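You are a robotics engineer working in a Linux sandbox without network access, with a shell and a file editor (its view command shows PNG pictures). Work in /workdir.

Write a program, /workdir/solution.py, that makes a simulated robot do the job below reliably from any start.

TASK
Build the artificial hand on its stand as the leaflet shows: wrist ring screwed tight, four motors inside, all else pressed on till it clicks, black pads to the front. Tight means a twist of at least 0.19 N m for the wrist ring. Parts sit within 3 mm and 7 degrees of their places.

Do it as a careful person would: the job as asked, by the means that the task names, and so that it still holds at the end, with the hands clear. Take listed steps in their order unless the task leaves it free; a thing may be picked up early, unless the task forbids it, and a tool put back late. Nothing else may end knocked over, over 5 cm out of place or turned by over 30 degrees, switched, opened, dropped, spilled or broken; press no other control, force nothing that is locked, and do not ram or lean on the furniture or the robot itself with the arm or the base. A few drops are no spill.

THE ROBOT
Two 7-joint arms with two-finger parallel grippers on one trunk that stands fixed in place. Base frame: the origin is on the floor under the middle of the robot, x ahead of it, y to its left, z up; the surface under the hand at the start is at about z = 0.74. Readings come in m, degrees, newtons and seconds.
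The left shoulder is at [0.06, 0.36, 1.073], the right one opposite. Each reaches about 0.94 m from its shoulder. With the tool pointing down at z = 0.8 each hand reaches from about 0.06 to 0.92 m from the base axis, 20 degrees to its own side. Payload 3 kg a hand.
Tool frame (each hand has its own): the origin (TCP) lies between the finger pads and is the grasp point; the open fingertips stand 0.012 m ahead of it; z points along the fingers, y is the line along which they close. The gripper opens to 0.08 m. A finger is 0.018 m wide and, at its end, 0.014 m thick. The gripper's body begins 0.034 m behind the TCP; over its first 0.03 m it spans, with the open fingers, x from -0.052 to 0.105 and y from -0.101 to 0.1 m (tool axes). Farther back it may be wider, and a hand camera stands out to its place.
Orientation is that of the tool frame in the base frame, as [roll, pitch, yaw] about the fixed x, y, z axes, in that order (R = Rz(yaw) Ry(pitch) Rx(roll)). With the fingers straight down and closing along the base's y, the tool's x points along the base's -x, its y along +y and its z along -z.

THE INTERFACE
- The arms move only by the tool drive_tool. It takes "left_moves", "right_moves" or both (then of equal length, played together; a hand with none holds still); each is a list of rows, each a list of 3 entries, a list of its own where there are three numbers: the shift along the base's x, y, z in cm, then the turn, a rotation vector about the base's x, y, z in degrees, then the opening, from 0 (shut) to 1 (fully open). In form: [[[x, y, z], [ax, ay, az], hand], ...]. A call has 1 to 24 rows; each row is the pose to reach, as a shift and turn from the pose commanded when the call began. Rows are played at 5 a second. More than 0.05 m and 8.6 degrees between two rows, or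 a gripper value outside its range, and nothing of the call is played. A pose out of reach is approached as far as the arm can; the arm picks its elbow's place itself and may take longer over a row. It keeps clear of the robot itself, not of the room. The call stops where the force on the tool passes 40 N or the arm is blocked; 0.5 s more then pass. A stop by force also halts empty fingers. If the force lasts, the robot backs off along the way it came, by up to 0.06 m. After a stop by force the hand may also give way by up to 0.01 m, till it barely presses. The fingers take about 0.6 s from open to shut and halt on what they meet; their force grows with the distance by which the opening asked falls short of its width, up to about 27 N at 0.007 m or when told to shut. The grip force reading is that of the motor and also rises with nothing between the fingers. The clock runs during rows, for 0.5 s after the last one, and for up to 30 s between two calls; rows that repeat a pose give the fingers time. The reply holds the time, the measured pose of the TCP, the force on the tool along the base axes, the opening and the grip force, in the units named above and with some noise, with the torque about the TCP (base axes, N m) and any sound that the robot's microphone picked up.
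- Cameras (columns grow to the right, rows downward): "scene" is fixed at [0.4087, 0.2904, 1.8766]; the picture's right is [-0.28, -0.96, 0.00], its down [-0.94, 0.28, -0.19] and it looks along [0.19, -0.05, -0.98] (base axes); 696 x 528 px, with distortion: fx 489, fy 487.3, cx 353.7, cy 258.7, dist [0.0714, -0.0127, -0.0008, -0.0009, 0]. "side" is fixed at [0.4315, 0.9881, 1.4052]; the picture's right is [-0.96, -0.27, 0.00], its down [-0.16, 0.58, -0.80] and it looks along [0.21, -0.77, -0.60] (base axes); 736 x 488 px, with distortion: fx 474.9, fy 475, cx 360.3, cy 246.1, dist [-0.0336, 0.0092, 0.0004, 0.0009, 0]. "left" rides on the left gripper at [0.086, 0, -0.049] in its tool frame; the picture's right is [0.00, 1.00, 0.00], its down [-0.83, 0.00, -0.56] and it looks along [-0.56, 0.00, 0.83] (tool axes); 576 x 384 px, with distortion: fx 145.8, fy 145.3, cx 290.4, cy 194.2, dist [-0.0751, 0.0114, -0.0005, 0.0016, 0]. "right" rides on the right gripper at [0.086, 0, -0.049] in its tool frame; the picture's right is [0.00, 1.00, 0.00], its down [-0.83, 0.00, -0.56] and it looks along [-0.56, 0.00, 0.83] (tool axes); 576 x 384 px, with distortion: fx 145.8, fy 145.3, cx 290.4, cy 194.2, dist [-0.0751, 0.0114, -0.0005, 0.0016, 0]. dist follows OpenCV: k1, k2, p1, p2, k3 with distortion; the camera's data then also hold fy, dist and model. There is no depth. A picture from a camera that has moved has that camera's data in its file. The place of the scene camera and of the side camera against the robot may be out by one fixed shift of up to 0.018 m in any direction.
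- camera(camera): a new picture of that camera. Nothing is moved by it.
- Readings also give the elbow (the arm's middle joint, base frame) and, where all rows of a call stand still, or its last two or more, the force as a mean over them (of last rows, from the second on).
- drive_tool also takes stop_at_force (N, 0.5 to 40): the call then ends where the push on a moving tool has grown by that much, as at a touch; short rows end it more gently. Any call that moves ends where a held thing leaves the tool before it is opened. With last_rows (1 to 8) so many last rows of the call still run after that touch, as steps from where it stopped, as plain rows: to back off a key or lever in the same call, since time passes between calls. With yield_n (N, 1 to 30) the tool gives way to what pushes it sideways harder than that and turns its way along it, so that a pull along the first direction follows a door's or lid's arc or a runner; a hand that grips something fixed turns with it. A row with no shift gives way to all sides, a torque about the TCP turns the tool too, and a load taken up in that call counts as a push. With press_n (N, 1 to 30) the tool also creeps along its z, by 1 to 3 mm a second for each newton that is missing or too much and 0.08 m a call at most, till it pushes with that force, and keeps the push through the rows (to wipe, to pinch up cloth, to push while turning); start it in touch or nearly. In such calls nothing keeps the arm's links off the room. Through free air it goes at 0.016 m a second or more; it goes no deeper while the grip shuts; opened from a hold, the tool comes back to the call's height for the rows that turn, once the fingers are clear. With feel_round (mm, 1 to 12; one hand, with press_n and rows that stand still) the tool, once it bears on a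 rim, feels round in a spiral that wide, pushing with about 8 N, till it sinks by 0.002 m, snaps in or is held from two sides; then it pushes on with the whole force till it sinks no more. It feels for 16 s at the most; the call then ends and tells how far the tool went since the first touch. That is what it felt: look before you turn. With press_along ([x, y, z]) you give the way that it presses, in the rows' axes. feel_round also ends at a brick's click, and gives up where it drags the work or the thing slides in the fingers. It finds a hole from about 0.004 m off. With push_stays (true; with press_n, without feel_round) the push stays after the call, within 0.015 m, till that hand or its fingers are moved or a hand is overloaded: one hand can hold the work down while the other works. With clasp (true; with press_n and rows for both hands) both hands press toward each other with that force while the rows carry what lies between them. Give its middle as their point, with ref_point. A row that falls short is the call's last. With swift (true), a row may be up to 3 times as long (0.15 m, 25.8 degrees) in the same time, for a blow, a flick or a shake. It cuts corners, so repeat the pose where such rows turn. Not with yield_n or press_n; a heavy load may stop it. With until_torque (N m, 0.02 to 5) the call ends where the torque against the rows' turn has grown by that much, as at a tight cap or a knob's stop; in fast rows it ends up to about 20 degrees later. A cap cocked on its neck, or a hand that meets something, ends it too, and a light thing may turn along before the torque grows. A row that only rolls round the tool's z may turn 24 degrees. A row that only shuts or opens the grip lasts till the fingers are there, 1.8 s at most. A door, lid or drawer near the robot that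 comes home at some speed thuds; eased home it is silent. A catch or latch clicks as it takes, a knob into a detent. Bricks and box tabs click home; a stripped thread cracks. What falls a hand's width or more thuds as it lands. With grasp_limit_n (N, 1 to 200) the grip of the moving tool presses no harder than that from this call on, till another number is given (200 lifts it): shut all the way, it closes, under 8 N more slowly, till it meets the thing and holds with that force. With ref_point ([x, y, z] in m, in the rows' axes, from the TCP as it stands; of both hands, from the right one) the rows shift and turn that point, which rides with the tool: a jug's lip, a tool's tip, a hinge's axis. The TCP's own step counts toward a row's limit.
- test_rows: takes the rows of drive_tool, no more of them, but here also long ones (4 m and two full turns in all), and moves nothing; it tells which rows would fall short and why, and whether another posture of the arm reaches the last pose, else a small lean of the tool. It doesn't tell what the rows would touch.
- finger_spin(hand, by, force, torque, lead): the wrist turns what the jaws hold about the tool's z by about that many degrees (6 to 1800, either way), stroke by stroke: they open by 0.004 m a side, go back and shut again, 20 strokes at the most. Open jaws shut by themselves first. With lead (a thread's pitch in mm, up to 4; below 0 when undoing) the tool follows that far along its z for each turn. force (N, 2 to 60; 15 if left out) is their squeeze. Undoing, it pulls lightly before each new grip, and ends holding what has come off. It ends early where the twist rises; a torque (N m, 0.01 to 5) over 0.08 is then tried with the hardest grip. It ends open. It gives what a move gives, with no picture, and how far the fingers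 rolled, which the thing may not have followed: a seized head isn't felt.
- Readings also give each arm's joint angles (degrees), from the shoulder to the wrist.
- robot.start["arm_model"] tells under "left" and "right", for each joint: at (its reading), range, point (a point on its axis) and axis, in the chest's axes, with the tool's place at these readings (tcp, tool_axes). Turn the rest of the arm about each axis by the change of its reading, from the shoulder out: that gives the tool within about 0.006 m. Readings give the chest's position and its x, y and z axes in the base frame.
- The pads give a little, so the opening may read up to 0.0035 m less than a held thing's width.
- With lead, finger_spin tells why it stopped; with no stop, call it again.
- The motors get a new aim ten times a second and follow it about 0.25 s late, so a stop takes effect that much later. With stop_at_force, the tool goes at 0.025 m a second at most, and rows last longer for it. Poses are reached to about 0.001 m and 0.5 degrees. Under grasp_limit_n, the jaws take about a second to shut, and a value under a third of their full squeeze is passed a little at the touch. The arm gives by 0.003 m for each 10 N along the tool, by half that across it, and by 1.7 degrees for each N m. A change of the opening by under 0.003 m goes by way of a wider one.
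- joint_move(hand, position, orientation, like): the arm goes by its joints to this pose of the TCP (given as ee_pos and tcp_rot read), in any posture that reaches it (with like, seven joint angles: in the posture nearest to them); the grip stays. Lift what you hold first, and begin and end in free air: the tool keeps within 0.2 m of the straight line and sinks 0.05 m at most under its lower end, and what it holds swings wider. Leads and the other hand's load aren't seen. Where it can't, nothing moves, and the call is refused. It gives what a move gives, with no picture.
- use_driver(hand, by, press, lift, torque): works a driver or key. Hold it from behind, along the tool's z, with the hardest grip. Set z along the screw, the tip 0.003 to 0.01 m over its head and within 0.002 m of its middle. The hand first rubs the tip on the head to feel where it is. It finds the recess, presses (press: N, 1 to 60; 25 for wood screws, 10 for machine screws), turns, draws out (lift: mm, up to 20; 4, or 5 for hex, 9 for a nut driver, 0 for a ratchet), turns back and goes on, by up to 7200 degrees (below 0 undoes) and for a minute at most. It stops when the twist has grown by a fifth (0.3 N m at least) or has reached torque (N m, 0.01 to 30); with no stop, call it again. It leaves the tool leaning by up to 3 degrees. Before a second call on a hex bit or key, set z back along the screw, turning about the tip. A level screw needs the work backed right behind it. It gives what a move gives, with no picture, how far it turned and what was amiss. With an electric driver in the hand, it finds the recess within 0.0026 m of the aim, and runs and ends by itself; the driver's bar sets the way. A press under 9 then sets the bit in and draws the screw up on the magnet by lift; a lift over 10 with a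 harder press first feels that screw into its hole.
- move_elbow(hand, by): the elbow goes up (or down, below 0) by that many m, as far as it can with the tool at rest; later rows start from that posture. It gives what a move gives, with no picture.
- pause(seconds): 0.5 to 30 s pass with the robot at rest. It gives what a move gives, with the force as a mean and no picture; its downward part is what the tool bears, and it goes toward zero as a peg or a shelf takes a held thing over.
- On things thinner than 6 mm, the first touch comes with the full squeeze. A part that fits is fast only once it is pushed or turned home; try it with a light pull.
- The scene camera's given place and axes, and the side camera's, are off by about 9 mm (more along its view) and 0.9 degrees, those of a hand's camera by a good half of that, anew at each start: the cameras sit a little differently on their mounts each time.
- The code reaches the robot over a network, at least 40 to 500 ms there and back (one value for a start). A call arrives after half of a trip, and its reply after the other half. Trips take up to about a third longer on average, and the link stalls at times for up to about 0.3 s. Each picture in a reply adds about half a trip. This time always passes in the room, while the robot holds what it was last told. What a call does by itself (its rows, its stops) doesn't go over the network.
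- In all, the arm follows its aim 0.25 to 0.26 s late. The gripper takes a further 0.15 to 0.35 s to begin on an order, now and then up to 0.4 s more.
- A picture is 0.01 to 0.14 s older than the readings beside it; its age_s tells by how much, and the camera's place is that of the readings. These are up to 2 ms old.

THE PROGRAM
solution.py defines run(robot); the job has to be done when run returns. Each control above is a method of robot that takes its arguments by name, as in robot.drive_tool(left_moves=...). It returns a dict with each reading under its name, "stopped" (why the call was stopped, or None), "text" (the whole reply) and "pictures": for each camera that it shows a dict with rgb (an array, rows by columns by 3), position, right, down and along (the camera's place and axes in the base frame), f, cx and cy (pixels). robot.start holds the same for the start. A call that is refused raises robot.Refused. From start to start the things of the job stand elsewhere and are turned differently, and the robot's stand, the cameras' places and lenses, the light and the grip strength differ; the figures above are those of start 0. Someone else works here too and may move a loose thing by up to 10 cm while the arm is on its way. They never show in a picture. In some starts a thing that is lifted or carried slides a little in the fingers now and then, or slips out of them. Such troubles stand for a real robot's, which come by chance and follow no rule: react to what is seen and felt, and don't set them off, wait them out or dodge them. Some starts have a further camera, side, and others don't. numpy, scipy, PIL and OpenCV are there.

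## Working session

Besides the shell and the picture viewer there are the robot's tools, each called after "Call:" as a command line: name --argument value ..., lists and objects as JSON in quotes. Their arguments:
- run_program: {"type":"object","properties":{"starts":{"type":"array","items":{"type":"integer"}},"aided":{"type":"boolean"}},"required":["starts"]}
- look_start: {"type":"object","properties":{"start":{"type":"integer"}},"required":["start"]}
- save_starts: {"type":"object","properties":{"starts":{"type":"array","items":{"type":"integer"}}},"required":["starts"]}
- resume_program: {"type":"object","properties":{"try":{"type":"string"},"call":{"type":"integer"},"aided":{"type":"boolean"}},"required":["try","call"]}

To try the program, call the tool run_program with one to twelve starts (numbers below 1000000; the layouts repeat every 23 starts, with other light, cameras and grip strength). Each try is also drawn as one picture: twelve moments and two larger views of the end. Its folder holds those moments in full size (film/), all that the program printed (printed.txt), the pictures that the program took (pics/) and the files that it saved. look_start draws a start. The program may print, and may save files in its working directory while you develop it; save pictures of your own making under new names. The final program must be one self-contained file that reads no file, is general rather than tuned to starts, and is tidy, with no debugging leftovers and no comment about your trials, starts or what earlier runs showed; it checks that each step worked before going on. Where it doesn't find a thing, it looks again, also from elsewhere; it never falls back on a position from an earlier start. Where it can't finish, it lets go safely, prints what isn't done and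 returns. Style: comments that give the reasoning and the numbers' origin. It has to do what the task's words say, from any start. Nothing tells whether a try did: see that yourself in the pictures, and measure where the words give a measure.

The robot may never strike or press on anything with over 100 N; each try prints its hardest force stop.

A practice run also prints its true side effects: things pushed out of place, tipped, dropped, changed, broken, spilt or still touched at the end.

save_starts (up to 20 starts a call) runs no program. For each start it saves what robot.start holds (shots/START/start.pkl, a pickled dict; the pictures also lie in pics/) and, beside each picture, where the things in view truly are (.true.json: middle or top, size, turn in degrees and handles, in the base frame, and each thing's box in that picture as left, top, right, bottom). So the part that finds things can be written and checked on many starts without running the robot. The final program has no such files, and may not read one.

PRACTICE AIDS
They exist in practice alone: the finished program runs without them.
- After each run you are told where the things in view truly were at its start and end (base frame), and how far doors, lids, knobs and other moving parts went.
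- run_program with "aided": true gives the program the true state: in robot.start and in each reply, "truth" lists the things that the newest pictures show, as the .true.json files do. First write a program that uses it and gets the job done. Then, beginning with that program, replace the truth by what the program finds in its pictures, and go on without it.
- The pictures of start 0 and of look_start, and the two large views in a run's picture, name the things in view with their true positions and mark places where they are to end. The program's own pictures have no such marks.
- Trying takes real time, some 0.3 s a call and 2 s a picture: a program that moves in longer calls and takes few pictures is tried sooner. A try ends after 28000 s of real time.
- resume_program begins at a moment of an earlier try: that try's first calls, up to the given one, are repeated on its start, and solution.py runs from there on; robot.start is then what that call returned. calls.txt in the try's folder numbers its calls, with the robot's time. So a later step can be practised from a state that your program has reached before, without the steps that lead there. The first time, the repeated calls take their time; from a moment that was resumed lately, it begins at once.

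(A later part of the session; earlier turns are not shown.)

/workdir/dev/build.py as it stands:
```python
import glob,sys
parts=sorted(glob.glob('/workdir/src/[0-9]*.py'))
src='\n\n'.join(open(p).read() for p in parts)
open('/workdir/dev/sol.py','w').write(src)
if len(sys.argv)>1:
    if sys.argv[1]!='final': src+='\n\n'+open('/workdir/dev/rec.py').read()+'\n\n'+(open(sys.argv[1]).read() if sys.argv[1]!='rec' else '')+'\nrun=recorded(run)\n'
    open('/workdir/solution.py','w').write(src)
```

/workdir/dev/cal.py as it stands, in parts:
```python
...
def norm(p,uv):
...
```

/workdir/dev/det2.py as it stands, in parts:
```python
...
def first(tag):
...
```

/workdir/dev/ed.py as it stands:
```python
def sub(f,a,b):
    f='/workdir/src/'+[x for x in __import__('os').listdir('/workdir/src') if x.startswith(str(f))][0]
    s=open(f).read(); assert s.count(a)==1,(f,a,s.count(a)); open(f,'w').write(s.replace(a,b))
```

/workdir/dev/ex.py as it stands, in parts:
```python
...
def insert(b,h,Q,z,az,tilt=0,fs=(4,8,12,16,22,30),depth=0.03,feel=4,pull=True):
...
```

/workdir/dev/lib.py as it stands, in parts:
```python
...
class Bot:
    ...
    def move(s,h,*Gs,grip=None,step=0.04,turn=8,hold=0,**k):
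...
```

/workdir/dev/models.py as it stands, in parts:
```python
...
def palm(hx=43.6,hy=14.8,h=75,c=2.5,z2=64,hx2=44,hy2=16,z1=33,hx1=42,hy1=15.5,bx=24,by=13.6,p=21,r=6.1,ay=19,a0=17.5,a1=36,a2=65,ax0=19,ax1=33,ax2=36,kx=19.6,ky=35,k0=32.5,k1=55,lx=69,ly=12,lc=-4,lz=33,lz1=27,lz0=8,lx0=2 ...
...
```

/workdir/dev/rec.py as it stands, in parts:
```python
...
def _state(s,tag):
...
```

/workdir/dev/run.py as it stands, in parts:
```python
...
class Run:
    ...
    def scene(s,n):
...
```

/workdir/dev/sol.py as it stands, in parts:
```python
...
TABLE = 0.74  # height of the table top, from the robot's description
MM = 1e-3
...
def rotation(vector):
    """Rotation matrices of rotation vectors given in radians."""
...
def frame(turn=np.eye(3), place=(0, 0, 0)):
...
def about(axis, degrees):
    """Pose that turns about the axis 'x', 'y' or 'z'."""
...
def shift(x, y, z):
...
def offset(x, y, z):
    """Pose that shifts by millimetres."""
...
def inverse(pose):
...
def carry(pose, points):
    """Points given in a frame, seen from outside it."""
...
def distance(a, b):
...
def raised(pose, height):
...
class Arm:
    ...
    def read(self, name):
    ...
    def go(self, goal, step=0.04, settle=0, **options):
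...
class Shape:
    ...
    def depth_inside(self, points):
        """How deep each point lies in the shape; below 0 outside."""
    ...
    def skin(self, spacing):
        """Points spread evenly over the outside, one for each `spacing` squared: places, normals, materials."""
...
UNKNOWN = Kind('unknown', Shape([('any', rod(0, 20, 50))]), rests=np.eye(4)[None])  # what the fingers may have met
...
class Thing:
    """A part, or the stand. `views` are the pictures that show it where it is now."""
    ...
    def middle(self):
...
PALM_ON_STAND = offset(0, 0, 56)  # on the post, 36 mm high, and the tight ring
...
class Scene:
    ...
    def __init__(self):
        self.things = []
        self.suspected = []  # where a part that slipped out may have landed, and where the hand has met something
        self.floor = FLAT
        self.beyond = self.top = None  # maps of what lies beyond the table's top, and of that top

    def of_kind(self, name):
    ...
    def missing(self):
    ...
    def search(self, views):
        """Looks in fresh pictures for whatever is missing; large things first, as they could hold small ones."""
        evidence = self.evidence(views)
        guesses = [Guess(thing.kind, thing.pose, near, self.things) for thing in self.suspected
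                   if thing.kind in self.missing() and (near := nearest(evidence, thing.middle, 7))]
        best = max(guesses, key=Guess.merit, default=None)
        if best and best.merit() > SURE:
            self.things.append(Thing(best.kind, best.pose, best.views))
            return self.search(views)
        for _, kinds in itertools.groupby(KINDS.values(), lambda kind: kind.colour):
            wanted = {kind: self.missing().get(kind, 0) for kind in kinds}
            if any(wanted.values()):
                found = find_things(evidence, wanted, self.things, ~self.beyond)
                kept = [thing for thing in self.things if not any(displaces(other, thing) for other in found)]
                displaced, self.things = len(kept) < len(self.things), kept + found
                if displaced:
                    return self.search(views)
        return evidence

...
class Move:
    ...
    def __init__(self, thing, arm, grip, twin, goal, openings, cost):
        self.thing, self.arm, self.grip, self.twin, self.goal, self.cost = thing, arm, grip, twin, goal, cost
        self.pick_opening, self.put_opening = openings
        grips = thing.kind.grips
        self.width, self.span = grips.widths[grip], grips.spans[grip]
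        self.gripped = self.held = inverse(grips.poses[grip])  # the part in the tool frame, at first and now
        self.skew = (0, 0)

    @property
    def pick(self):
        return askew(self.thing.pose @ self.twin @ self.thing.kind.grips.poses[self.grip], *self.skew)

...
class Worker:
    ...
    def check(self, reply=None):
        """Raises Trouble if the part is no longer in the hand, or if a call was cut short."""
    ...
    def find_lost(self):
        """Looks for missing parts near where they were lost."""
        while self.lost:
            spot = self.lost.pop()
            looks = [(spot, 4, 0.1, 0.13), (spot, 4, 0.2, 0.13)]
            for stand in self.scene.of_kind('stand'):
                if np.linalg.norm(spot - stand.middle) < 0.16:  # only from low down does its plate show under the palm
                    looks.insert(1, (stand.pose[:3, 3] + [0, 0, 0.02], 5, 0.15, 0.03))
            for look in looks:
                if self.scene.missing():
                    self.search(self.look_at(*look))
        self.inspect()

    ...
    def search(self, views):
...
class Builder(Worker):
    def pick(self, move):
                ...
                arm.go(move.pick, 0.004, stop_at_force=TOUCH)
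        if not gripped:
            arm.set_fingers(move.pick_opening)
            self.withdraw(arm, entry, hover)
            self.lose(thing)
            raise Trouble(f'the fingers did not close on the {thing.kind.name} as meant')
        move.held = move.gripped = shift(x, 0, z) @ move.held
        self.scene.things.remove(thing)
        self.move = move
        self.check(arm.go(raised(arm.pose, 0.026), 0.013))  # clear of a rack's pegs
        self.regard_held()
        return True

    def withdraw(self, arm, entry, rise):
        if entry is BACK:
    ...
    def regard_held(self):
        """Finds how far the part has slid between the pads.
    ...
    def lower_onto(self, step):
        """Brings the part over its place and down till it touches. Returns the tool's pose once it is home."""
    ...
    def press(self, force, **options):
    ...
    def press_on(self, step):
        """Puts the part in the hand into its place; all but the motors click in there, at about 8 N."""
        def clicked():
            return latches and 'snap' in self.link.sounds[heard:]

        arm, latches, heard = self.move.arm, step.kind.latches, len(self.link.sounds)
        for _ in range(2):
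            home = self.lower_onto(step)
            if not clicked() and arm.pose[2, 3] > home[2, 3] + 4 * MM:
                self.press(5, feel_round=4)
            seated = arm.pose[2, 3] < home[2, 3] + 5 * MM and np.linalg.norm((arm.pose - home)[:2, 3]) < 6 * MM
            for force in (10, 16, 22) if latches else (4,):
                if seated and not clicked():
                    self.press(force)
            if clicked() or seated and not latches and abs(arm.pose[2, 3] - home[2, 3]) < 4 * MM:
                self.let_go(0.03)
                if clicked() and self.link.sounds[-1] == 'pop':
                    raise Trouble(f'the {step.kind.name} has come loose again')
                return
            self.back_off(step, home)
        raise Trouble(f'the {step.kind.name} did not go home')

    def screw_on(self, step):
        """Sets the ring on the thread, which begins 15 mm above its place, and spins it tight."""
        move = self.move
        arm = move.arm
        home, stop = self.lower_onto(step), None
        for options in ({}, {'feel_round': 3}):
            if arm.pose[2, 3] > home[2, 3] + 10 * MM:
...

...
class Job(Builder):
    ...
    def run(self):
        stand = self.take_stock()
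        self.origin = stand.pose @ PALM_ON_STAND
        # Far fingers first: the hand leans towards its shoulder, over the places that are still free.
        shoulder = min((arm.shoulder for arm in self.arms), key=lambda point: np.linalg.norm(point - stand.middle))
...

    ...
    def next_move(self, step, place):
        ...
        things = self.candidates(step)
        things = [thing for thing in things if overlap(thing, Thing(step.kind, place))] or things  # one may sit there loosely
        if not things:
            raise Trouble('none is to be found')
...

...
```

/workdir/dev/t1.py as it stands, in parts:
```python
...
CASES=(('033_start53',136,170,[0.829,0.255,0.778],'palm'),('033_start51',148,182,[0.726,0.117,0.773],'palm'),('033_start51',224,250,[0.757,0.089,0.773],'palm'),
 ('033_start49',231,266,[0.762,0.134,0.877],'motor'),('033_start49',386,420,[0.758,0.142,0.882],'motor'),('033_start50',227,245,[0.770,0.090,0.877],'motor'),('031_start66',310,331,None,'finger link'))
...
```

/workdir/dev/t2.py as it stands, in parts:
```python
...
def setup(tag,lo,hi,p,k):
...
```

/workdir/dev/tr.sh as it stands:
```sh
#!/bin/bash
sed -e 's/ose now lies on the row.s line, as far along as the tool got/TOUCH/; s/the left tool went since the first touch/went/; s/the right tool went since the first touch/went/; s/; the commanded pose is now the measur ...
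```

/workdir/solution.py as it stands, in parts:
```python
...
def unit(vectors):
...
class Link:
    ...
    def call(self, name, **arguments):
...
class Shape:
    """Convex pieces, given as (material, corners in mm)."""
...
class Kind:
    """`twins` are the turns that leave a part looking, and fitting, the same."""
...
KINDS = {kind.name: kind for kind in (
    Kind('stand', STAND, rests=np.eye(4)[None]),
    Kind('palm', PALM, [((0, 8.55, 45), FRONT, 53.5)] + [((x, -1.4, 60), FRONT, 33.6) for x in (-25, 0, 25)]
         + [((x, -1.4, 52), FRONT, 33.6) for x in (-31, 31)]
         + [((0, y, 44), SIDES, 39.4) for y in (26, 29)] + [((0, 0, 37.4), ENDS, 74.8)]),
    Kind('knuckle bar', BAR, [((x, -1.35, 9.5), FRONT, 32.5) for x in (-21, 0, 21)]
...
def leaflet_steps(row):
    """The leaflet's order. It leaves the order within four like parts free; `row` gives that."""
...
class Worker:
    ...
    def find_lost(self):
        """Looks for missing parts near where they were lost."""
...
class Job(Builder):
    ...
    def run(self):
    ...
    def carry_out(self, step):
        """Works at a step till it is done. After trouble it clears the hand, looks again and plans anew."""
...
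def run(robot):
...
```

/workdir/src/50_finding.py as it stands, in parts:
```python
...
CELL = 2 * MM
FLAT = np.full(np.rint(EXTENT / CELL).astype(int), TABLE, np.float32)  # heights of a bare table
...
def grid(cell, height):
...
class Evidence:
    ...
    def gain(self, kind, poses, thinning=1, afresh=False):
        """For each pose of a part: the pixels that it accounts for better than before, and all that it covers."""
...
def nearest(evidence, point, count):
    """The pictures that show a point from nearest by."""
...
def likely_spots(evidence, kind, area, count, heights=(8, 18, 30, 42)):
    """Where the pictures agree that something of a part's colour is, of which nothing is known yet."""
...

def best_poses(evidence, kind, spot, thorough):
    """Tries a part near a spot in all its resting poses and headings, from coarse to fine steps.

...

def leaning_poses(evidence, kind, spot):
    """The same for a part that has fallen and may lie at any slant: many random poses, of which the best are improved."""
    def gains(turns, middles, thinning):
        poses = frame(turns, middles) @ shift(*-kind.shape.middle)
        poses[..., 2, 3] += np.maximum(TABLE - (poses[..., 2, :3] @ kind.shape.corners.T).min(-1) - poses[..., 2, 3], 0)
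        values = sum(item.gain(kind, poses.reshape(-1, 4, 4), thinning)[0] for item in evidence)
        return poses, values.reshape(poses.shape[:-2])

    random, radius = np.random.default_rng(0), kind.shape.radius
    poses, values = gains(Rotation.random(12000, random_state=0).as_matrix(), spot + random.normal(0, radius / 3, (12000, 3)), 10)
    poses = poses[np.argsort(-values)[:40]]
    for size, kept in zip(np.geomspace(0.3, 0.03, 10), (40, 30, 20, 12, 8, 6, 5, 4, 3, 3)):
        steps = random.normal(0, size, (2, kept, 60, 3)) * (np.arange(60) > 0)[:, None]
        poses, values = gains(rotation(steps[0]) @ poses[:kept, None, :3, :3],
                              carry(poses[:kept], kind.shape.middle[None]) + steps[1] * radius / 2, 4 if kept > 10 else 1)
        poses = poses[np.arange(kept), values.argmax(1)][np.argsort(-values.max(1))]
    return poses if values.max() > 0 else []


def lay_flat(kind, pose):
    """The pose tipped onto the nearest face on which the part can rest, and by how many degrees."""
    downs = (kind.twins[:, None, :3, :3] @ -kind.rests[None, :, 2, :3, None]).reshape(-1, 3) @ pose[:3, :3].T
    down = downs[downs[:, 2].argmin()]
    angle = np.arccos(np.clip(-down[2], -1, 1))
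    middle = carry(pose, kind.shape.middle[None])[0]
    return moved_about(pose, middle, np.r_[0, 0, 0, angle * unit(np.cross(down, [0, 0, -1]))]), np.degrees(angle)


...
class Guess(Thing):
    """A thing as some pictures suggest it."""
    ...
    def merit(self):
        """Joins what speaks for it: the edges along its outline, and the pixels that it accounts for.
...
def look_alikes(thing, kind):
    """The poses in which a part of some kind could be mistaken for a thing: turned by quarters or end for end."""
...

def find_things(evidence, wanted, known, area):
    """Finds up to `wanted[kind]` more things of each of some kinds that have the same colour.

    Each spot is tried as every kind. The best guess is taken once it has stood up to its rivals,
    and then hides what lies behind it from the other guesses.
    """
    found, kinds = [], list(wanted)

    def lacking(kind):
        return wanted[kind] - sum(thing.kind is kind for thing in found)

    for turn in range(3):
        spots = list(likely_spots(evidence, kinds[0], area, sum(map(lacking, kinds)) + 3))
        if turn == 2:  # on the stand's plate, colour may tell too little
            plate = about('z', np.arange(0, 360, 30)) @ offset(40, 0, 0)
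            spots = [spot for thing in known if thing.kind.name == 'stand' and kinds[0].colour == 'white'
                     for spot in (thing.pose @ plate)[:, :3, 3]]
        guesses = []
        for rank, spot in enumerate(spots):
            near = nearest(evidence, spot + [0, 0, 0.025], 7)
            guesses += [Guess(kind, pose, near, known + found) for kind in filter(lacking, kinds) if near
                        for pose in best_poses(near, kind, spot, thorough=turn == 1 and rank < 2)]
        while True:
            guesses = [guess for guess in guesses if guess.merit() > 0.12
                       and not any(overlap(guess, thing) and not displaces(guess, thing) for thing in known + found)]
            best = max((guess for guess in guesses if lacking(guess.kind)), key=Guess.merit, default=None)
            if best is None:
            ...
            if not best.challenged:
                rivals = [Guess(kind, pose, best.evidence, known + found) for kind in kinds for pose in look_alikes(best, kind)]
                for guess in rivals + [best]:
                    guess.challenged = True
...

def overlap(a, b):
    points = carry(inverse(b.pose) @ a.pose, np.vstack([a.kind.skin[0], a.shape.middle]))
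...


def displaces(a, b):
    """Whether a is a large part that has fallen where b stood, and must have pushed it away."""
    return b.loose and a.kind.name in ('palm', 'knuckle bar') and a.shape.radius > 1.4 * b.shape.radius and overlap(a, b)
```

```bash
cd /workdir/dev; export OMP_NUM_THREADS=1; cat > e1.py <<'E'
from ed import sub
s=open('/workdir/src/50_finding.py').read()
a=s.index('def leaning_poses'); b=s.index('def lay_flat')
s=s[:a]+'''def leaning_poses(evidence, kind, spot):
    """The same for a part that has fallen and may lie at any slant: of many random poses, the best are improved in ever smaller steps.

    The first round finds the part's middle, which leaves the second one more trials for its slant.
    """
    def rated(turns, middles, thinning):
        poses = frame(turns, middles) @ shift(*-kind.shape.middle)
        poses[..., 2, 3] = np.maximum(poses[..., 2, 3], TABLE - (poses[..., 2, :3] @ kind.shape.corners.T).min(-1))
        return poses, sum(item.gain(kind, poses.reshape(-1, 4, 4), thinning)[0] for item in evidence).reshape(poses.shape[:-2])

    random, radius, results = np.random.default_rng(0), kind.shape.radius, []
    for spread in (radius / 3, radius / 10):
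        poses, gains = rated(Rotation.random(6000, random_state=random).as_matrix(), random.normal(spot, spread, (6000, 3)), 8)
        poses = poses[np.argsort(-gains)]
        for size, kept in zip(np.geomspace(0.25, 0.03, 9), (60, 40, 25, 15, 10, 8, 6, 5, 5)):
            turns, shifts = random.normal(0, size, (2, kept, 40, 3)) * (np.arange(40) > 0)[:, None]
            poses, gains = rated(rotation(turns) @ poses[:kept, None, :3, :3],
                                 carry(poses[:kept], kind.shape.middle[None]) + shifts * radius / 2, 4 if kept > 10 else 1)
            poses = poses[np.arange(kept), gains.argmax(1)][np.argsort(-gains.max(1))]
        if gains.max() <= 0:
            break
        spot, results = Thing(kind, poses[0]).middle, results + list(poses)
    return results


'''+s[b:]
open('/workdir/src/50_finding.py','w').write(s)
sub(50,'''def find_things(evidence, wanted, known, area):
    """Finds up to `wanted[kind]` more things of each of some kinds that have the same colour.

    Each spot is tried as every kind. The best guess is taken once it has stood up to its rivals,
    and then hides what lies behind it from the other guesses.
    """
    found, kinds = [], list(wanted)

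    def lacking(kind):
        return wanted[kind] - sum(thing.kind is kind for thing in found)

    for turn in range(3):
        spots = list(likely_spots(evidence, kinds[0], area, sum(map(lacking, kinds)) + 3))
        if turn == 2:  # on the stand's plate, colour may tell too little
            plate = about('z', np.arange(0, 360, 30)) @ offset(40, 0, 0)
            spots = [spot for thing in known if thing.kind.name == 'stand' and kinds[0].colour == 'white'
                     for spot in (thing.pose @ plate)[:, :3, 3]]
        guesses = []
        for rank, spot in enumerate(spots):
            near = nearest(evidence, spot + [0, 0, 0.025], 7)
            guesses += [Guess(kind, pose, near, known + found) for kind in filter(lacking, kinds) if near
                        for pose in best_poses(near, kind, spot, thorough=turn == 1 and rank < 2)]
        while True:
            guesses = [guess for guess in guesses if guess.merit() > 0.12
                       and not any(overlap(guess, thing) and not displaces(guess, thing) for thing in known + found)]
''','''def places_to_try(evidence, kind, known, area, count, fallen):
    """Rounds of spots, each with the search that is to be made there; the quickest and likeliest first."""
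    quick, thorough = (functools.partial(resting_near, thorough=flag) for flag in (False, True))
    yield [(spot, quick) for spot in likely_spots(evidence, kind, area, count)]
    spots = likely_spots(evidence, kind, area, count)
    yield [(spot, thorough if rank < 2 else quick) for rank, spot in enumerate(spots)] + [(spot, leaning_near) for spot in spots[:2 * fallen]]
    for stand in (thing for thing in known if thing.kind.name == 'stand'):
        if fallen:  # on top of the hand, which grows to 240 mm
            over = np.linalg.norm(grid(CELL, TABLE) - stand.pose[:3, 3], axis=-1) < 0.08
            yield [(spot, leaning_near) for spot in likely_spots(evidence, kind, over, 2, range(54, 240, 8))]
        if kind.colour == 'white':  # on the stand's plate, colour may tell too little
            yield [(spot, quick) for spot in (stand.pose @ about('z', np.arange(0, 360, 30)) @ offset(40, 0, 25))[:, :3, 3]]


def find_things(evidence, wanted, known, area, fallen):
    """Finds up to `wanted[kind]` more things of each of some kinds that have the same colour, and may have `fallen`.

    Each spot is tried as every kind. The best guess is taken once it has stood up to its rivals,
    and then hides what lies behind it from the other guesses.
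    """
    found, kinds = [], list(wanted)

    def lacking(kind):
        return wanted[kind] - sum(thing.kind is kind for thing in found)

    for places in places_to_try(evidence, kinds[0], known, area, sum(wanted.values()) + 3, fallen):
        guesses = [Guess(kind, pose, near, known + found) for spot, search in places if (near := nearest(evidence, spot, 7))
                   for kind in filter(lacking, kinds) for pose in search(near, kind, spot)]
        while True:
            guesses = [guess for guess in guesses if guess.merit() > 0.12 and not any(clash(guess, thing) for thing in known + found)]
''')
sub(50,'''                rivals = [Guess(kind, pose, best.evidence, known + found) for kind in kinds for pose in look_alikes(best, kind)]
''','''                poses = [(kind, pose) for kind in kinds for pose in look_alikes(best, kind)]
                poses += [(best.kind, pose) for pose in leaning_near(best.evidence, best.kind, best.middle)] if fallen else []
                rivals = [Guess(kind, pose, best.evidence, known + found) for kind, pose in poses]
''')
sub(50,'def leaning_poses(','def leaning_near(')
sub(50,'def best_poses(','def resting_near(')
sub(50,'''1.4 * b.shape.radius and overlap(a, b)
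''','''1.4 * b.shape.radius and overlap(a, b)


def clash(a, b):
    """Whether a can't be where it is, given b. The palm's shape has no holes, so a motor may well reach into it."""
    return overlap(a, b) and not displaces(a, b) and (a.kind.name, b.kind.name) != ('motor', 'palm')
''')
sub(55,'''found = find_things(evidence, wanted, self.things, ~self.beyond)''','''found = find_things(evidence, wanted, self.things, ~self.beyond, self.handled)''')
sub(55,'''        self.floor = FLAT
''','''        self.handled = False  # whether the hands have been at the parts, so that one may have fallen
        self.floor = FLAT
''')
sub(55,'''                    return self.search(views)
        return evidence
''','''                    return self.search(views)
        self.suspected = [thing for thing in self.suspected if thing.kind is UNKNOWN or thing.kind in self.missing()]
        return evidence
''')
sub(70,'''            for stand in self.scene.of_kind('stand'):
                if np.linalg.norm(spot - stand.middle) < 0.16:  # only from low down does its plate show under the palm
                    looks.insert(1, (stand.pose[:3, 3] + [0, 0, 0.02], 5, 0.15, 0.03))
''','''            for palm in self.scene.of_kind('palm'):
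                if palm.built and np.linalg.norm((spot - palm.middle)[:2]) < 0.16:
                    # The part may lie on top of the hand, or on the stand's plate, which only shows from low down.
                    x, y, top = *palm.pose[:2, 3], max(thing.top for thing in self.scene.things if thing.built)
                    looks = [looks[0], (np.array([x, y, top]), 4, 0.13, 0.1), looks[1], (np.array([x, y, TABLE + 0.02]), 5, 0.15, 0.03)]
''')
sub(70,'''        self.origin = stand.pose @ PALM_ON_STAND
''','''        self.origin, self.scene.handled = stand.pose @ PALM_ON_STAND, True
''')
sub(70,'''        things = [thing for thing in things if overlap(thing, Thing(step.kind, place))] or things  # one may sit there loosely
''','''        things = [thing for thing in things if thing.foot > TABLE + 0.03] or things  # one that lies on the hand is in the way
''')
sub(70,'''        self.move = move
        self.check(arm.go(raised(arm.pose, 0.026), 0.013))  # clear of a rack's pegs
        self.regard_held()
        return True
''','''        self.move = move
        if not move.threaded:
            self.check(arm.go(raised(arm.pose, 0.026), 0.013))  # clear of a rack's pegs
            self.regard_held()
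        return True
''')
sub(70,'''        home, stop = self.lower_onto(step), None
''','''        home, stop = move.put if move.threaded else self.lower_onto(step), None
''')
sub(60,'''        self.skew = (0, 0)

''','''        self.skew = (0, 0)
        # A ring that has dropped over the post may have caught the thread, and must not be pulled at.
        self.threaded = thing.kind.name == 'wrist ring' and thing.upright and goal[2, 3] > TABLE + 0.03 and distance(thing.pose, goal) < 0.017

''')
sub(70,'''            if not clicked() and arm.pose[2, 3] > home[2, 3] + 4 * MM:
                self.press(5, feel_round=4)
''','''            touched = (arm.pose - home)[2, 3]
            if not clicked() and touched > 4 * MM:
                self.press(5, feel_round=4)
            if not clicked() and 5 * MM < (arm.pose - home)[2, 3] < touched - 3 * MM:
                # Feeling round has tipped it between the pads, and it has gone in aslant. Back over the place it stands straight.
                self.check(arm.go(raised(home, (arm.pose - home)[2, 3]), 0.001))
                self.press(5)
''')
E
python e1.py; python build.py; cat > t3.py <<'E'
from t2 import *
for c in CASES:
    R,sc,kind,p=setup(*c); V=[v for i,v in R.V.items() if c[1]<=i<=c[2]]
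    for sel in (V[:4],V[4:9]):
        for h in (False,True):
            R,sc,kind,p=setup(*c); sc.handled=h; old=list(sc.things); t0=time.time(); sc.search(sel)
            print(c[0],len(sel),h,p,[(t.kind.name,t.middle.round(3).tolist(),round(np.degrees(np.arccos(t.pose[2,2].clip(-1,1)))),t.doubtful) for t in sc.things if t not in old],round(time.time()-t0),flush=True)
E
python t3.py
```

```text
033_start53 4 False [0.829 0.255 0.778] [] 5
033_start53 4 True [0.829 0.255 0.778] [('palm', [0.83, 0.255, 0.778], 29, np.False_)] 8
033_start53 5 False [0.829 0.255 0.778] [] 7
033_start53 5 True [0.829 0.255 0.778] [('palm', [0.829, 0.255, 0.778], 30, np.True_)] 11
033_start51 4 False [0.726 0.117 0.773] [] 6
033_start51 4 True [0.726 0.117 0.773] [('palm', [0.727, 0.118, 0.772], 42, np.False_)] 8
033_start51 5 False [0.726 0.117 0.773] [] 6
033_start51 5 True [0.726 0.117 0.773] [] 14
033_start51 4 False [0.757 0.089 0.773] [] 6
033_start51 4 True [0.757 0.089 0.773] [('palm', [0.754, 0.092, 0.773], 41, np.False_)] 8
033_start51 5 False [0.757 0.089 0.773] [] 11
033_start51 5 True [0.757 0.089 0.773] [('palm', [0.759, 0.088, 0.773], 43, np.False_)] 14
033_start49 4 False [0.762 0.134 0.877] [] 1
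033_start49 4 True [0.762 0.134 0.877] [] 4
033_start49 5 False [0.762 0.134 0.877] [] 1
033_start49 5 True [0.762 0.134 0.877] [] 1
033_start49 4 False [0.758 0.142 0.882] [] 1
033_start49 4 True [0.758 0.142 0.882] [] 2
033_start49 5 False [0.758 0.142 0.882] [] 1
033_start49 5 True [0.758 0.142 0.882] [] 1
033_start50 4 False [0.77  0.09  0.877] [('motor', [0.729, 0.045, 0.757], 0, np.True_)] 2
033_start50 4 True [0.77  0.09  0.877] [('motor', [0.729, 0.045, 0.757], 0, np.True_)] 5
033_start50 3 False [0.77  0.09  0.877] [] 2
033_start50 3 True [0.77  0.09  0.877] [] 3
031_start66 4 False [0.762 0.2   0.762] [('finger link', [0.764, 0.2, 0.762], 90, np.True_)] 2
031_start66 4 True [0.762 0.2   0.762] [('finger link', [0.763, 0.199, 0.762], 90, np.True_)] 3
031_start66 3 False [0.762 0.2   0.762] [] 3
031_start66 3 True [0.762 0.2   0.762] [] 6
```

```bash
cd /workdir/dev; export OMP_NUM_THREADS=1; cat > resume.py <<'E'
"python resume.py tag:call[:steps] ... -> solution.py that goes on from those moments (dev only)"
import sys,re,base64,zlib,subprocess
from run import *
ST={}
for a in sys.argv[1:]:
    tag,n,*more=a.split(':'); n=int(n); R=Run(tag); c=[x for x in R.S if x['n']<=n][-1]; sc=R.scene(n)
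    last=[l for l in open(R.path+'/trace.txt') if ('MOVE' in l or 'STAGE' in l) and int(l.split()[0])<=n][-1]
    m=np.array(re.search(r'\[(.*?)\]',last).group(1).split(),float); side={'l':'left','r':'right'}[last.split()[3]]
    k=min(range(len(c['things'])),key=lambda i:np.linalg.norm(sc.things[i+1].middle-m))
    st={x:y for x,y in R.L[0][2].items() if x in('arm_model','chest axes','chest position')}
    st['pictures']={h:{**{x:R.L[0][2]['pictures'][h][x] for x in('f','fy','cx','cy','dist')},'shape':R.L[0][2]['pictures'][h]['rgb'].shape} for h in('left','right')}
    L=lambda x:np.asarray(x).tolist()
    t=[r for _,_,r in R.L[:n+1] if 'left_ee_pos' in r][-1]['time']
    ST[round(t,1)]=dict(start=st,err=L(c['err']),col=L(c['col']),mounts=[L(x.mount) for x in R.cams.values()],things=[(a,L(b),d) for a,b,d in c['things']],leaf=[L(x) for x in c['leaf']],maps=[L(x) for x in R.S[0]['maps']],k=k,side=side,steps=int(more[0]) if more else 1)
    print(tag,n,t,last[:100])
open('res_state.py','w').write('import base64,zlib\n_RS=pickle.loads(zlib.decompress(base64.b64decode(%r)))\n'%base64.b64encode(zlib.compress(pickle.dumps(ST)))+'''
_init=Job.__init__
def _resumed(s,robot):
    c=s._c=_RS[min(_RS,key=lambda t:abs(t-robot.start['time']))]; A=np.array
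    st={**robot.start,**c['start']}; st['pictures']={h:{**p,'rgb':np.zeros(p['shape'])} for h,p in st['pictures'].items()}; robot.start=st
    _init(s,robot); sc=s.scene
    for cam,e,col,m in zip(s.cameras.values(),c['err'],c['col'],c['mounts']): cam.error=A(e); cam.table_colour=A(col); cam.mounts=[A(m)]*20
    sc.things=[Thing(Kind('leaflet',Shape([('any',c['leaf'][0])]),rests=np.eye(4)[None]),A(c['leaf'][1]))]
    for name,P,b in c['things']: t=Thing(KINDS[name],A(P)); t.built=b; sc.things.append(t)
    sc.beyond,sc.top,sc.floor=A(c['maps'][0]),A(c['maps'][1]),A(c['maps'][2],np.float32)
    _S['r']=robot.start
def _run(s):
    c=s._c; sc=s.scene; stand,=sc.of_kind('stand'); _state(s,'stock'); s.origin,sc.handled=stand.pose@PALM_ON_STAND,True
    shoulder=min((arm.shoulder for arm in s.arms),key=lambda p:np.linalg.norm(p-stand.middle))
    s.steps=leaflet_steps(range(4)[::-1 if (stand.middle-shoulder)@stand.pose[:3,0]>0 else 1]); s.done=sum(t.built for t in sc.things)
    arm,=[a for a in s.arms if a.side==c['side']]; s.out=[arm]; s.planner.working=arm; arm.opening=0
    t=sc.things.pop(c['k']+1); way=(arm.pose-t.pose)[:2,3]; s.lost=[np.r_[arm.pose[:2,3]-unit(way)*min(np.linalg.norm(way),0.12),TABLE+0.02]]
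    sc.suspected=[Thing(t.kind,raised(s.origin@s.steps[s.done].place,h)) for h in(0,0.008,0.018)]; s.find_lost()
    for step in s.steps[s.done:s.done+c['steps']]: s.carry_out(step); s.done+=1
Job.__init__=_resumed; Job.run=_run
''')
subprocess.run(['python','build.py','res_state.py'])
E
grep -H DROP /workdir/runs/033*/trace.txt | sed 's/.workdir.runs.//; s/.trace.txt//' | cut -c1-150; python resume.py 033_start49:230:2 033_start48:67:1 033_start51:146:1 033_start50:226:2 033_start53:135:1
```

```text
033_start48:  67  167.9 DROP wrist ring at [0.76  0.16  0.843] [([0.76, 0.16, 0.792], 125.0, 0)]
033_start49:  67  154.2 DROP palm at [0.826 0.226 0.812] [([0.827, 0.256, 0.778], -164.0, 2)]
033_start49: 103  221.6 DROP battery at [0.8   0.037 0.8  ] []
033_start49: 161  422.5 DROP palm at [0.579 0.241 0.808] [([0.569, 0.188, 0.767], 178.0, 90)]
033_start49: 230  564.7 DROP motor at [0.761 0.127 0.922] [([0.765, 0.482, 0.759], -90.0, 0)]
033_start49: 385  937.3 DROP motor at [0.76  0.151 0.916] [([0.647, 0.188, 0.746], 83.0, 90)]
033_start49: 930 2113.0 DROP knuckle bar at [0.691 0.145 0.907] [([0.699, 0.017, 0.756], 86.0, 90)]
033_start49: 988 2235.1 DROP battery at [0.619 0.134 0.804] []
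033_start49:1040 2336.1 DROP thumb tip at [0.747 0.048 0.891] []
033_start49:1283 2794.8 DROP fingertip at [0.739 0.008 0.931] [([0.846, -0.113, 0.762], -39.0, 0)]
033_start49:1316 2857.7 DROP fingertip at [0.696 0.028 0.791] [([0.681, -0.013, 0.749], -104.0, 90)]
033_start50:  89  218.1 DROP palm at [0.718 0.124 0.879] [([0.631, 0.228, 0.777], -25.0, 180)]
033_start50: 142  405.6 DROP palm at [0.594 0.189 0.823] [([0.591, 0.186, 0.767], -66.0, 91)]
033_start50: 226  568.6 DROP motor at [0.76  0.1   0.918] [([0.762, 0.362, 0.759], -93.0, 0)]
033_start51:  76  184.5 DROP palm at [0.719 0.056 0.809] [([0.696, 0.088, 0.777], -35.0, 0)]
033_start51: 113  264.3 DROP wrist ring at [0.76  0.159 0.845] [([0.76, 0.16, 0.792], -124.0, 0)]
033_start51: 147  413.0 DROP palm at [0.696 0.104 0.823] [([0.726, 0.117, 0.773], -51.0, 41)]
033_start53:  95  262.4 DROP palm at [0.739 0.12  0.845] [([0.714, 0.045, 0.767], -95.0, 90)]
033_start53: 135  461.7 DROP palm at [0.731 0.253 0.828] [([0.829, 0.255, 0.778], -45.0, 29)]
033_start49 230 564.7  220  548.5 MOVE l motor [0.714 0.387 0.757] z0 pick -42/0 o12 put -60/0 o12 tcp[ 0.  0. 36.] w12 c2
033_start48 67 167.9   57  136.6 MOVE l wrist ring [0.643 0.26  0.75 ] z0 pick -70/0 o12 put -60/0 o12 tcp[-0. -0. 16.] w
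033_start51 146 412.2  138  398.7 MOVE l palm [0.696 0.088 0.777] z0 pick -35/0 o12 put -90/0 o12 tcp[-0.  9. 48.] w54 c0.
033_start50 226 568.6  217  553.8 MOVE l motor [0.76  0.316 0.759] z0 pick -48/0 o12 put -75/0 o12 tcp[-0. -0. 36.] w12 c2
033_start53 135 461.7  125  430.9 STAGE l palm [0.714 0.044 0.767] z90 pick -5/30 o12 put 135/60 o12 tcp[ 0. 31. 47.] w39 
```

```bash
cd /workdir/dev; export OMP_NUM_THREADS=1; python resume.py 033_start49:230:2 033_start49:385:1 033_start48:67:1 033_start51:147:1 033_start50:226:2 033_start53:135:1 >/dev/null; ls -la /workdir/solution.py; sed -n 228,231p /workdir/runs/033_start49/calls.txt
```

```text
-rw-r--r-- 1 agent agent 336810 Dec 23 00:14 /workdir/solution.py
228 559.6 s camera
229 563.9 s drive_tool
230 564.7 s drive_tool
231 565.8 s drive_tool
```

Call:
resume_program --try "033_start48" --call 67 --aided true

```text
start 48: the program ran to its end; ended at 319 s after 24 calls; force stops 0; side effects: none; picture: runs/034_start48/film.png
truly, at the start (base frame, m): finger motor middle [0.713, 0.642, 0.757], turned 21.0 degrees; finger motor middle [0.739, 0.452, 0.759], turned -94.0 degrees; finger motor middle [0.736, 0.406, 0.759], turned -94.0 degrees; finger motor middle [0.733, 0.36, 0.759], turned -94.0 degrees; wrist ring middle [0.644, 0.26, 0.75], turned 116.0 degrees; hand palm middle [0.855, 0.29, 0.777], turned 74.0 degrees; knuckle bar middle [0.791, 0.023, 0.758], turned -116.0 degrees; finger link middle [0.582, 0.293, 0.765], turned 121.0 degrees; fingertip middle [0.745, -0.118, 0.762], turned -45.0 degrees; finger link middle [0.56, 0.394, 0.765], turned -106.0 degrees; fingertip middle [0.59, 0.192, 0.762], turned 145.0 degrees; finger link middle [0.572, 0.435, 0.765],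 turned -125.0 degrees; fingertip middle [0.545, -0.222, 0.762], turned -7.0 degrees; finger link middle [0.641, 0.373, 0.775], turned -37.0 degrees; fingertip middle [0.708, -0.186, 0.762], turned 137.0 degrees; thumb link middle [0.616, 0.62, 0.762], turned 157.0 degrees
truly, at the end (base frame, m): finger motor middle [0.713, 0.642, 0.757], turned 21.0 degrees; finger motor middle [0.739, 0.452, 0.759], turned -94.0 degrees; finger motor middle [0.736, 0.406, 0.759], turned -94.0 degrees; finger motor middle [0.733, 0.36, 0.759], turned -94.0 degrees; wrist ring middle [0.76, 0.16, 0.786], turned 127.0 degrees; hand palm middle [0.855, 0.29, 0.777], turned 74.0 degrees; knuckle bar middle [0.791, 0.023, 0.758], turned -116.0 degrees; finger link middle [0.582, 0.293, 0.765], turned 121.0 degrees; fingertip middle [0.745, -0.118, 0.762], turned -45.0 degrees; finger link middle [0.56, 0.394, 0.765], turned -106.0 degrees; fingertip middle [0.59, 0.192, 0.762], turned 145.0 degrees; finger link middle [0.572, 0.435, 0.765], turned -125.0 degrees; fingertip middle [0.545, -0.222, 0.762], turned -7.0 degrees; finger link middle [0.641, 0.373, 0.775], turned -37.0 degrees; fingertip middle [0.708, -0.186, 0.762], turned 137.0 degrees; thumb link middle [0.616, 0.62, 0.762], turned 157.0 degrees
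Not done: palm, motor, motor, motor, motor, knuckle bar, battery, thumb link, thumb tip, finger link, finger link, finger link, finger link, fingertip, fingertip, fingertip, fingertip
real s 107 cpu 12 robot s 319.1 calls 24 MB 401
```

```bash
cd /workdir/dev; ls /workdir/runs | tail -2; ./tr.sh 034
```

```text
033_start53
034_start48
 7 185.4 parked left [ 19. 30. -7. 113. 6. 37. 49.] [ -3. 12. -14. 102. -3. 85. -16.]
 10 192.4 search found missing
 10 192.4 search found [('wrist ring', [0.76, 0.16, 0.792], '')] missing
 10 192.4 MOVE l wrist ring [0.76 0.16 0.792] z0 pick -60/0 o12 put -60/0 o12 tcp[-0. -0. 16.] w44 c1.2 -> [0.76 0.16 0.776]
 12 209.0 parked right [ 23. 71. 37. 48. -3. 51. -66.] [-24. 11. 10. 103. -7. 85. -12.]
 14 213.5 confirm moved [-0.3 -0.3 0. -0. -0. -0.4] E [-0.4 0.2 -0.1] yaw 144.8 tilt 0.0/0
 16 217.4 {'sf': 4} pos [759.6 161.6 798.8] F [-0.6, -0.3, 1.0] w 55.9 
 17 219.1 picked w 44.7
 18 278.8 . finge {'hand': 'left', 'by': 1500, 'lead': 2, 'torque': 0.3, 'force': 15} pos [760.4 159.6 793.7] F [-0.5, 0.9, 0.2] [-0.05, -0.14, -0.08] w 67.5 [('fingers rolled', 890.0)]
 19 308.2 . finge {'hand': 'left', 'by': 1500, 'lead': 2, 'torque': 0.3, 'force': 15} pos [759.7 159.9 793. ] F [0.0, -0.8, -0.9] [-0.21, 0.08, 0.17] w 67.5 the twist at the wrist rose to the torque a
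 20 308.2 ring gap 0.3
 22 312.3 let go E [-0.4 -0.1 0. ] yaw 83.0 tilt 0.0/0
 24 319.1 parked left [ -5. 51. 29. 81. -28. 54. -143.] [-17. 12. 2. 102. -5. 86. -14.]
```

Call:
resume_program --try "033_start49" --call 230 --aided true

```text
start 49: the program ran to its end; ended at 747 s after 77 calls; force stops 0; side effects: none; picture: runs/035_start49/film.png
truly, at the start (base frame, m): finger motor middle [0.766, 0.574, 0.759], turned -90.0 degrees; finger motor middle [0.766, 0.528, 0.759], turned -90.0 degrees; finger motor middle [0.765, 0.482, 0.759], turned -90.0 degrees; finger motor middle [0.714, 0.386, 0.757], turned 126.0 degrees; wrist ring middle [0.706, 0.317, 0.75], turned 99.0 degrees; hand palm middle [0.816, 0.223, 0.777], turned 152.0 degrees; knuckle bar middle [0.643, 0.134, 0.758], turned 51.0 degrees; finger link middle [0.631, 0.318, 0.765], turned -101.0 degrees; fingertip middle [0.703, -0.299, 0.762], turned -142.0 degrees; finger link middle [0.927, 0.318, 0.765], turned -105.0 degrees; fingertip middle [0.846, -0.113, 0.762], turned -39.0 degrees; finger link middle [0.77, 0.646, 0.75], turned -1.0 degrees; fingertip middle [0.634, 0.025, 0.762], turned -132.0 degrees; finger link middle [0.703, 0.528, 0.765], turned -122.0 degrees; fingertip middle [0.757, -0.184, 0.762], turned -67.0 degrees; thumb link middle [0.698, 0.653, 0.762], turned -124.0 degrees
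truly, at the end (base frame, m): finger motor middle [0.766, 0.574, 0.759], turned -90.0 degrees; finger motor middle [0.76, 0.149, 0.866], turned -128.0 degrees; finger motor middle [0.76, 0.128, 0.866], turned -112.0 degrees; finger motor middle [0.711, 0.27, 0.757], turned -88.0 degrees; wrist ring middle [0.76, 0.16, 0.786], turned 66.0 degrees; hand palm middle [0.768, 0.147, 0.834], turned -90.0 degrees; knuckle bar middle [0.643, 0.134, 0.758], turned 51.0 degrees; finger link middle [0.631, 0.318, 0.765], turned -101.0 degrees; fingertip middle [0.703, -0.299, 0.762], turned -142.0 degrees; finger link middle [0.927, 0.318, 0.765], turned -105.0 degrees; fingertip middle [0.846, -0.113, 0.762], turned -39.0 degrees; finger link middle [0.77, 0.646, 0.75], turned -1.0 degrees; fingertip middle [0.634, 0.025, 0.762], turned -132.0 degrees; finger link middle [0.703, 0.528, 0.765], turned -122.0 degrees; fingertip middle [0.757, -0.184, 0.762], turned -67.0 degrees; thumb link middle [0.698, 0.653, 0.762], turned -124.0 degrees
motor: no way to grip it was found
Not done: motor, motor, knuckle bar, battery, thumb link, thumb tip, finger link, finger link, finger link, finger link, fingertip, fingertip, fingertip, fingertip
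real s 177 cpu 36 robot s 747.2 calls 77 MB 537
```

```bash
cd /workdir/dev; ./tr.sh 035 | grep -v "{'sf'" | cut -c1-170 | head -70
```

```text
 10 584.4 search found [('motor', [0.693, 0.109, 0.85], '?')] missing
 16 606.2 parked left [ -0. 29. 24. 118. 20. 3. -42.] [-16. 12. 1. 102. -5. 85. -14.]
 19 613.7 search found [('motor', [0.764, 0.137, 0.865], '')] missing
 19 613.7 !! next_move no way to grip it was found
 25 644.6 . joint {'hand': 'right'} pos [ 579.6 -520.6 1060.4] F [-0.4, -0.2, -0.3] w 79.8 
 25 644.6 parked right [ 44. 49. -12. 67. -3. 31. 21.] [-15. 12. -0. 102. -5. 85. -14.]
 30 658.0 search found [('motor', [0.761, 0.135, 0.877], '')] missing
 30 658.0 STAGE l motor [0.761 0.135 0.877] z90 pick -94/40 o12 put 60/50 o12 tcp[ 0. 11. 20.] w12 c9.4 -> [0.71 0.27 0.74]
 32 665.6 confirm moved [-0. 0.2 -0.6 -0.5 -0. 0. ] E [-0.7 0.1 0. ] yaw -27.7 tilt 90.0/90
 37 671.3 held moved [-0.2 0.1 0. -0. -0. -0. ] E [ 0.5 -0.1 0.2] yaw -1.4 tilt 90.0/90 | plan E [ 0.4 -0.1 0. ] yaw -1.4 tilt 90.0/90
 37 671.3 picked w 11.3
 40 677.8 held moved [ 0.2 0.4 -8.7 -0. 0. -0. ] E [ 0.3 0.7 -8.1] yaw 57.1 tilt 0.3/1 | plan E [-0. 0.5 0.6] yaw 57.1 tilt 0.2/1
 45 684.6 let go E [-1. -0. 0.] yaw 58.0 tilt 0.0/0
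 45 684.6 MOVE l motor [0.765 0.482 0.76 ] z0 pick -38/0 o12 put -60/0 o12 tcp[-0. -0. 36.] w12 c2.6 -> [0.76 0.129 0.849]
 48 691.9 confirm moved [-0.4 -0.2 0. 0. -0. -0.6] E [0. 0.4 0.9] yaw -8.6 tilt 0.0/0
 53 697.2 held moved [-0.3 0. -0.1 -0. 0. 0. ] E [-0.7 -0.3 0.3] yaw -39.0 tilt 0.3/1 | plan E [-0.9 -0.6 0.4] yaw -39.0 tilt 0.3/1
 53 697.2 picked w 10.8
 55 701.6 held moved [ 0. 0. 0.1 -0. -0. -0. ] E [-0.5 0.3 0.1] yaw -38.8 tilt 0.2/1 | plan E [-0.4 0.3 0. ] yaw -38.8 tilt 0.2/1
 57 704.3 touch - home [ 0.1 -0.4 21.8] home [759.7 129.3 885.6]
 58 708.8 {'press_n': 5, 'feel_round': 4} pos [759.6 129. 886.3] F [0.2, 0.3, 1.3] [-0.56, 0.76, 1.61] w 10.8 d from two sides [('went', [-0.0003, 0.0001, -0.0209])]
 59 710.2 {'press_n': 4} pos [759.7 129. 886.2] F [-0.3, 0.5, 3.3] [-0.77, 0.71, 3.0] w 10.8 
 61 712.5 let go E [0.3 0.9 0. ] yaw -38.0 tilt 0.0/0
 61 712.5 MOVE l motor [0.766 0.528 0.759] z0 pick -37/0 o12 put -75/0 o12 tcp[-0. -0. 36.] w12 c2.6 -> [0.76 0.15 0.849]
 63 717.4 confirm moved [-0.2 0.2 -0. -0. -0. 0.2] E [-0.3 0.2 0.3] yaw 38.2 tilt 0.0/0
 68 722.8 held moved [-0.1 0. -0. -0. -0. 0. ] E [0.2 0.3 0.4] yaw -36.5 tilt 0.2/0 | plan E [0.1 0.2 0.4] yaw -36.5 tilt 0.2/0
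 68 722.8 picked w 10.9
 70 727.5 held moved [ 0. 0. 0.1 -0. 0. -0. ] E [-0.1 0.5 0. ] yaw -36.3 tilt 0.2/1 | plan E [-0.1 0.5 -0. ] yaw -36.3 tilt 0.2/1
 72 730.4 touch - home [-0.9 1.3 22.4] home [760.4 149.2 884.6]
 73 738.5 {'press_n': 5, 'feel_round': 4} pos [760. 148.6 884.7] F [0.7, 0.2, 0.7] [-0.06, 0.17, 3.37] w 10.9 d from two sides [('went', [0.0003, -0.0022, -0.0222])]
 74 740.0 {'press_n': 4} pos [760.1 148.6 884.6] F [-1.6, 0.5, 3.9] [-1.26, 0.79, 3.34] w 10.9 
 76 742.7 let go E [0.3 0.9 0. ] yaw -37.0 tilt 0.0/0
 77 747.2 parked left [ 6. 43. 15. 79. -12. 59. -52.] [-12. 12. -3. 102. -5. 85. -14.]
```

```bash
cd /workdir/dev; export OMP_NUM_THREADS=1; cat > e1.py <<'E'
from ed import sub
s=open('/workdir/src/50_finding.py').read()
a=s.index('def overlap(a, b)')
s=s[:a]+'''def intrusion(a, b):
    """How deep one thing reaches into another; below 0 if they are apart."""
    return b.shape.depth_inside(carry(inverse(b.pose) @ a.pose, np.vstack([a.kind.skin[0], a.shape.middle]))).max()


def overlap(a, b):
    return intrusion(a, b) > 3 * MM


def displaces(a, b):
    """Whether a is a large part that has fallen where b stood, and must have pushed it away."""
    return b.loose and a.kind.name in ('palm', 'knuckle bar') and a.shape.radius > 1.4 * b.shape.radius and overlap(a, b)


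def possible(guess, things):
    """Whether a part can be there: it runs through nothing, and higher than a rack it must rest on something.

    The palm's shape has no holes, so a motor that isn't lying flat may reach into it.
    """
    def gives_way(thing):
        return displaces(guess, thing) or (guess.kind.name, thing.kind.name) == ('motor', 'palm') and abs(guess.pose[2, 2]) > 0.4

    return (all(gives_way(thing) for thing in things if overlap(guess, thing))
            and (guess.foot < TABLE + 0.025 or any(intrusion(guess, thing) > -4 * MM for thing in things)))
'''
open('/workdir/src/50_finding.py','w').write(s)
sub(50,'''guess.merit() > 0.12 and not any(clash(guess, thing) for thing in known + found)]''','''guess.merit() > 0.12 and possible(guess, known + found)]''')
E
python e1.py; python build.py; python resume.py 033_start49:230:2 033_start49:385:2 033_start48:67:1 033_start51:147:1 033_start50:226:2 033_start53:135:1 >/dev/null
```

```text
(no output)
```

Call:
resume_program --try "033_start53" --call 135 --aided true

```text
start 53: the program ran to its end; ended at 549 s after 29 calls; force stops 0; side effects: none; picture: runs/036_start53/film.png
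truly, at the start (base frame, m): finger motor middle [0.868, 0.565, 0.757], turned 67.0 degrees; finger motor middle [0.76, 0.523, 0.759], turned -90.0 degrees; finger motor middle [0.76, 0.477, 0.759], turned -90.0 degrees; finger motor middle [0.76, 0.431, 0.759], turned -90.0 degrees; wrist ring middle [0.756, 0.267, 0.75], turned 1.0 degrees; hand palm middle [0.79, 0.072, 0.777], turned -2.0 degrees; knuckle bar middle [0.879, -0.043, 0.758], turned -178.0 degrees; finger link middle [0.549, 0.494, 0.75], turned -98.0 degrees; fingertip middle [0.56, -0.203, 0.762], turned -51.0 degrees; finger link middle [0.677, 0.677, 0.765], turned 84.0 degrees; fingertip middle [0.749, -0.023, 0.762], turned 51.0 degrees; finger link middle [0.865, 0.433, 0.765], turned 37.0 degrees; fingertip middle [0.554, 0.085, 0.762], turned 80.0 degrees; finger link middle [0.553, 0.388, 0.765], turned -11.0 degrees; fingertip middle [0.62, 0.016, 0.762], turned -63.0 degrees; thumb link middle [0.692, 0.538, 0.762], turned 40.0 degrees
truly, at the end (base frame, m): finger motor middle [0.868, 0.565, 0.757], turned 67.0 degrees; finger motor middle [0.76, 0.523, 0.759], turned -90.0 degrees; finger motor middle [0.76, 0.477, 0.759], turned -90.0 degrees; finger motor middle [0.76, 0.431, 0.759], turned -90.0 degrees; wrist ring middle [0.76, 0.16, 0.786], turned -171.0 degrees; hand palm middle [0.768, 0.148, 0.834], turned -89.0 degrees; knuckle bar middle [0.879, -0.043, 0.758], turned -178.0 degrees; finger link middle [0.549, 0.494, 0.75], turned -98.0 degrees; fingertip middle [0.56, -0.203, 0.762], turned -51.0 degrees; finger link middle [0.677, 0.677, 0.765], turned 84.0 degrees; fingertip middle [0.748, -0.024, 0.762], turned 52.0 degrees; finger link middle [0.865, 0.433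, 0.765], turned 37.0 degrees; fingertip middle [0.554, 0.085, 0.762], turned 80.0 degrees; finger link middle [0.553, 0.388, 0.765], turned -11.0 degrees; fingertip middle [0.62, 0.016, 0.762], turned -63.0 degrees; thumb link middle [0.692, 0.538, 0.762], turned 40.0 degrees
Not done: motor, motor, motor, motor, knuckle bar, battery, thumb link, thumb tip, finger link, finger link, finger link, finger link, fingertip, fingertip, fingertip, fingertip
real s 78 cpu 18 robot s 549.0 calls 29 MB 377
```

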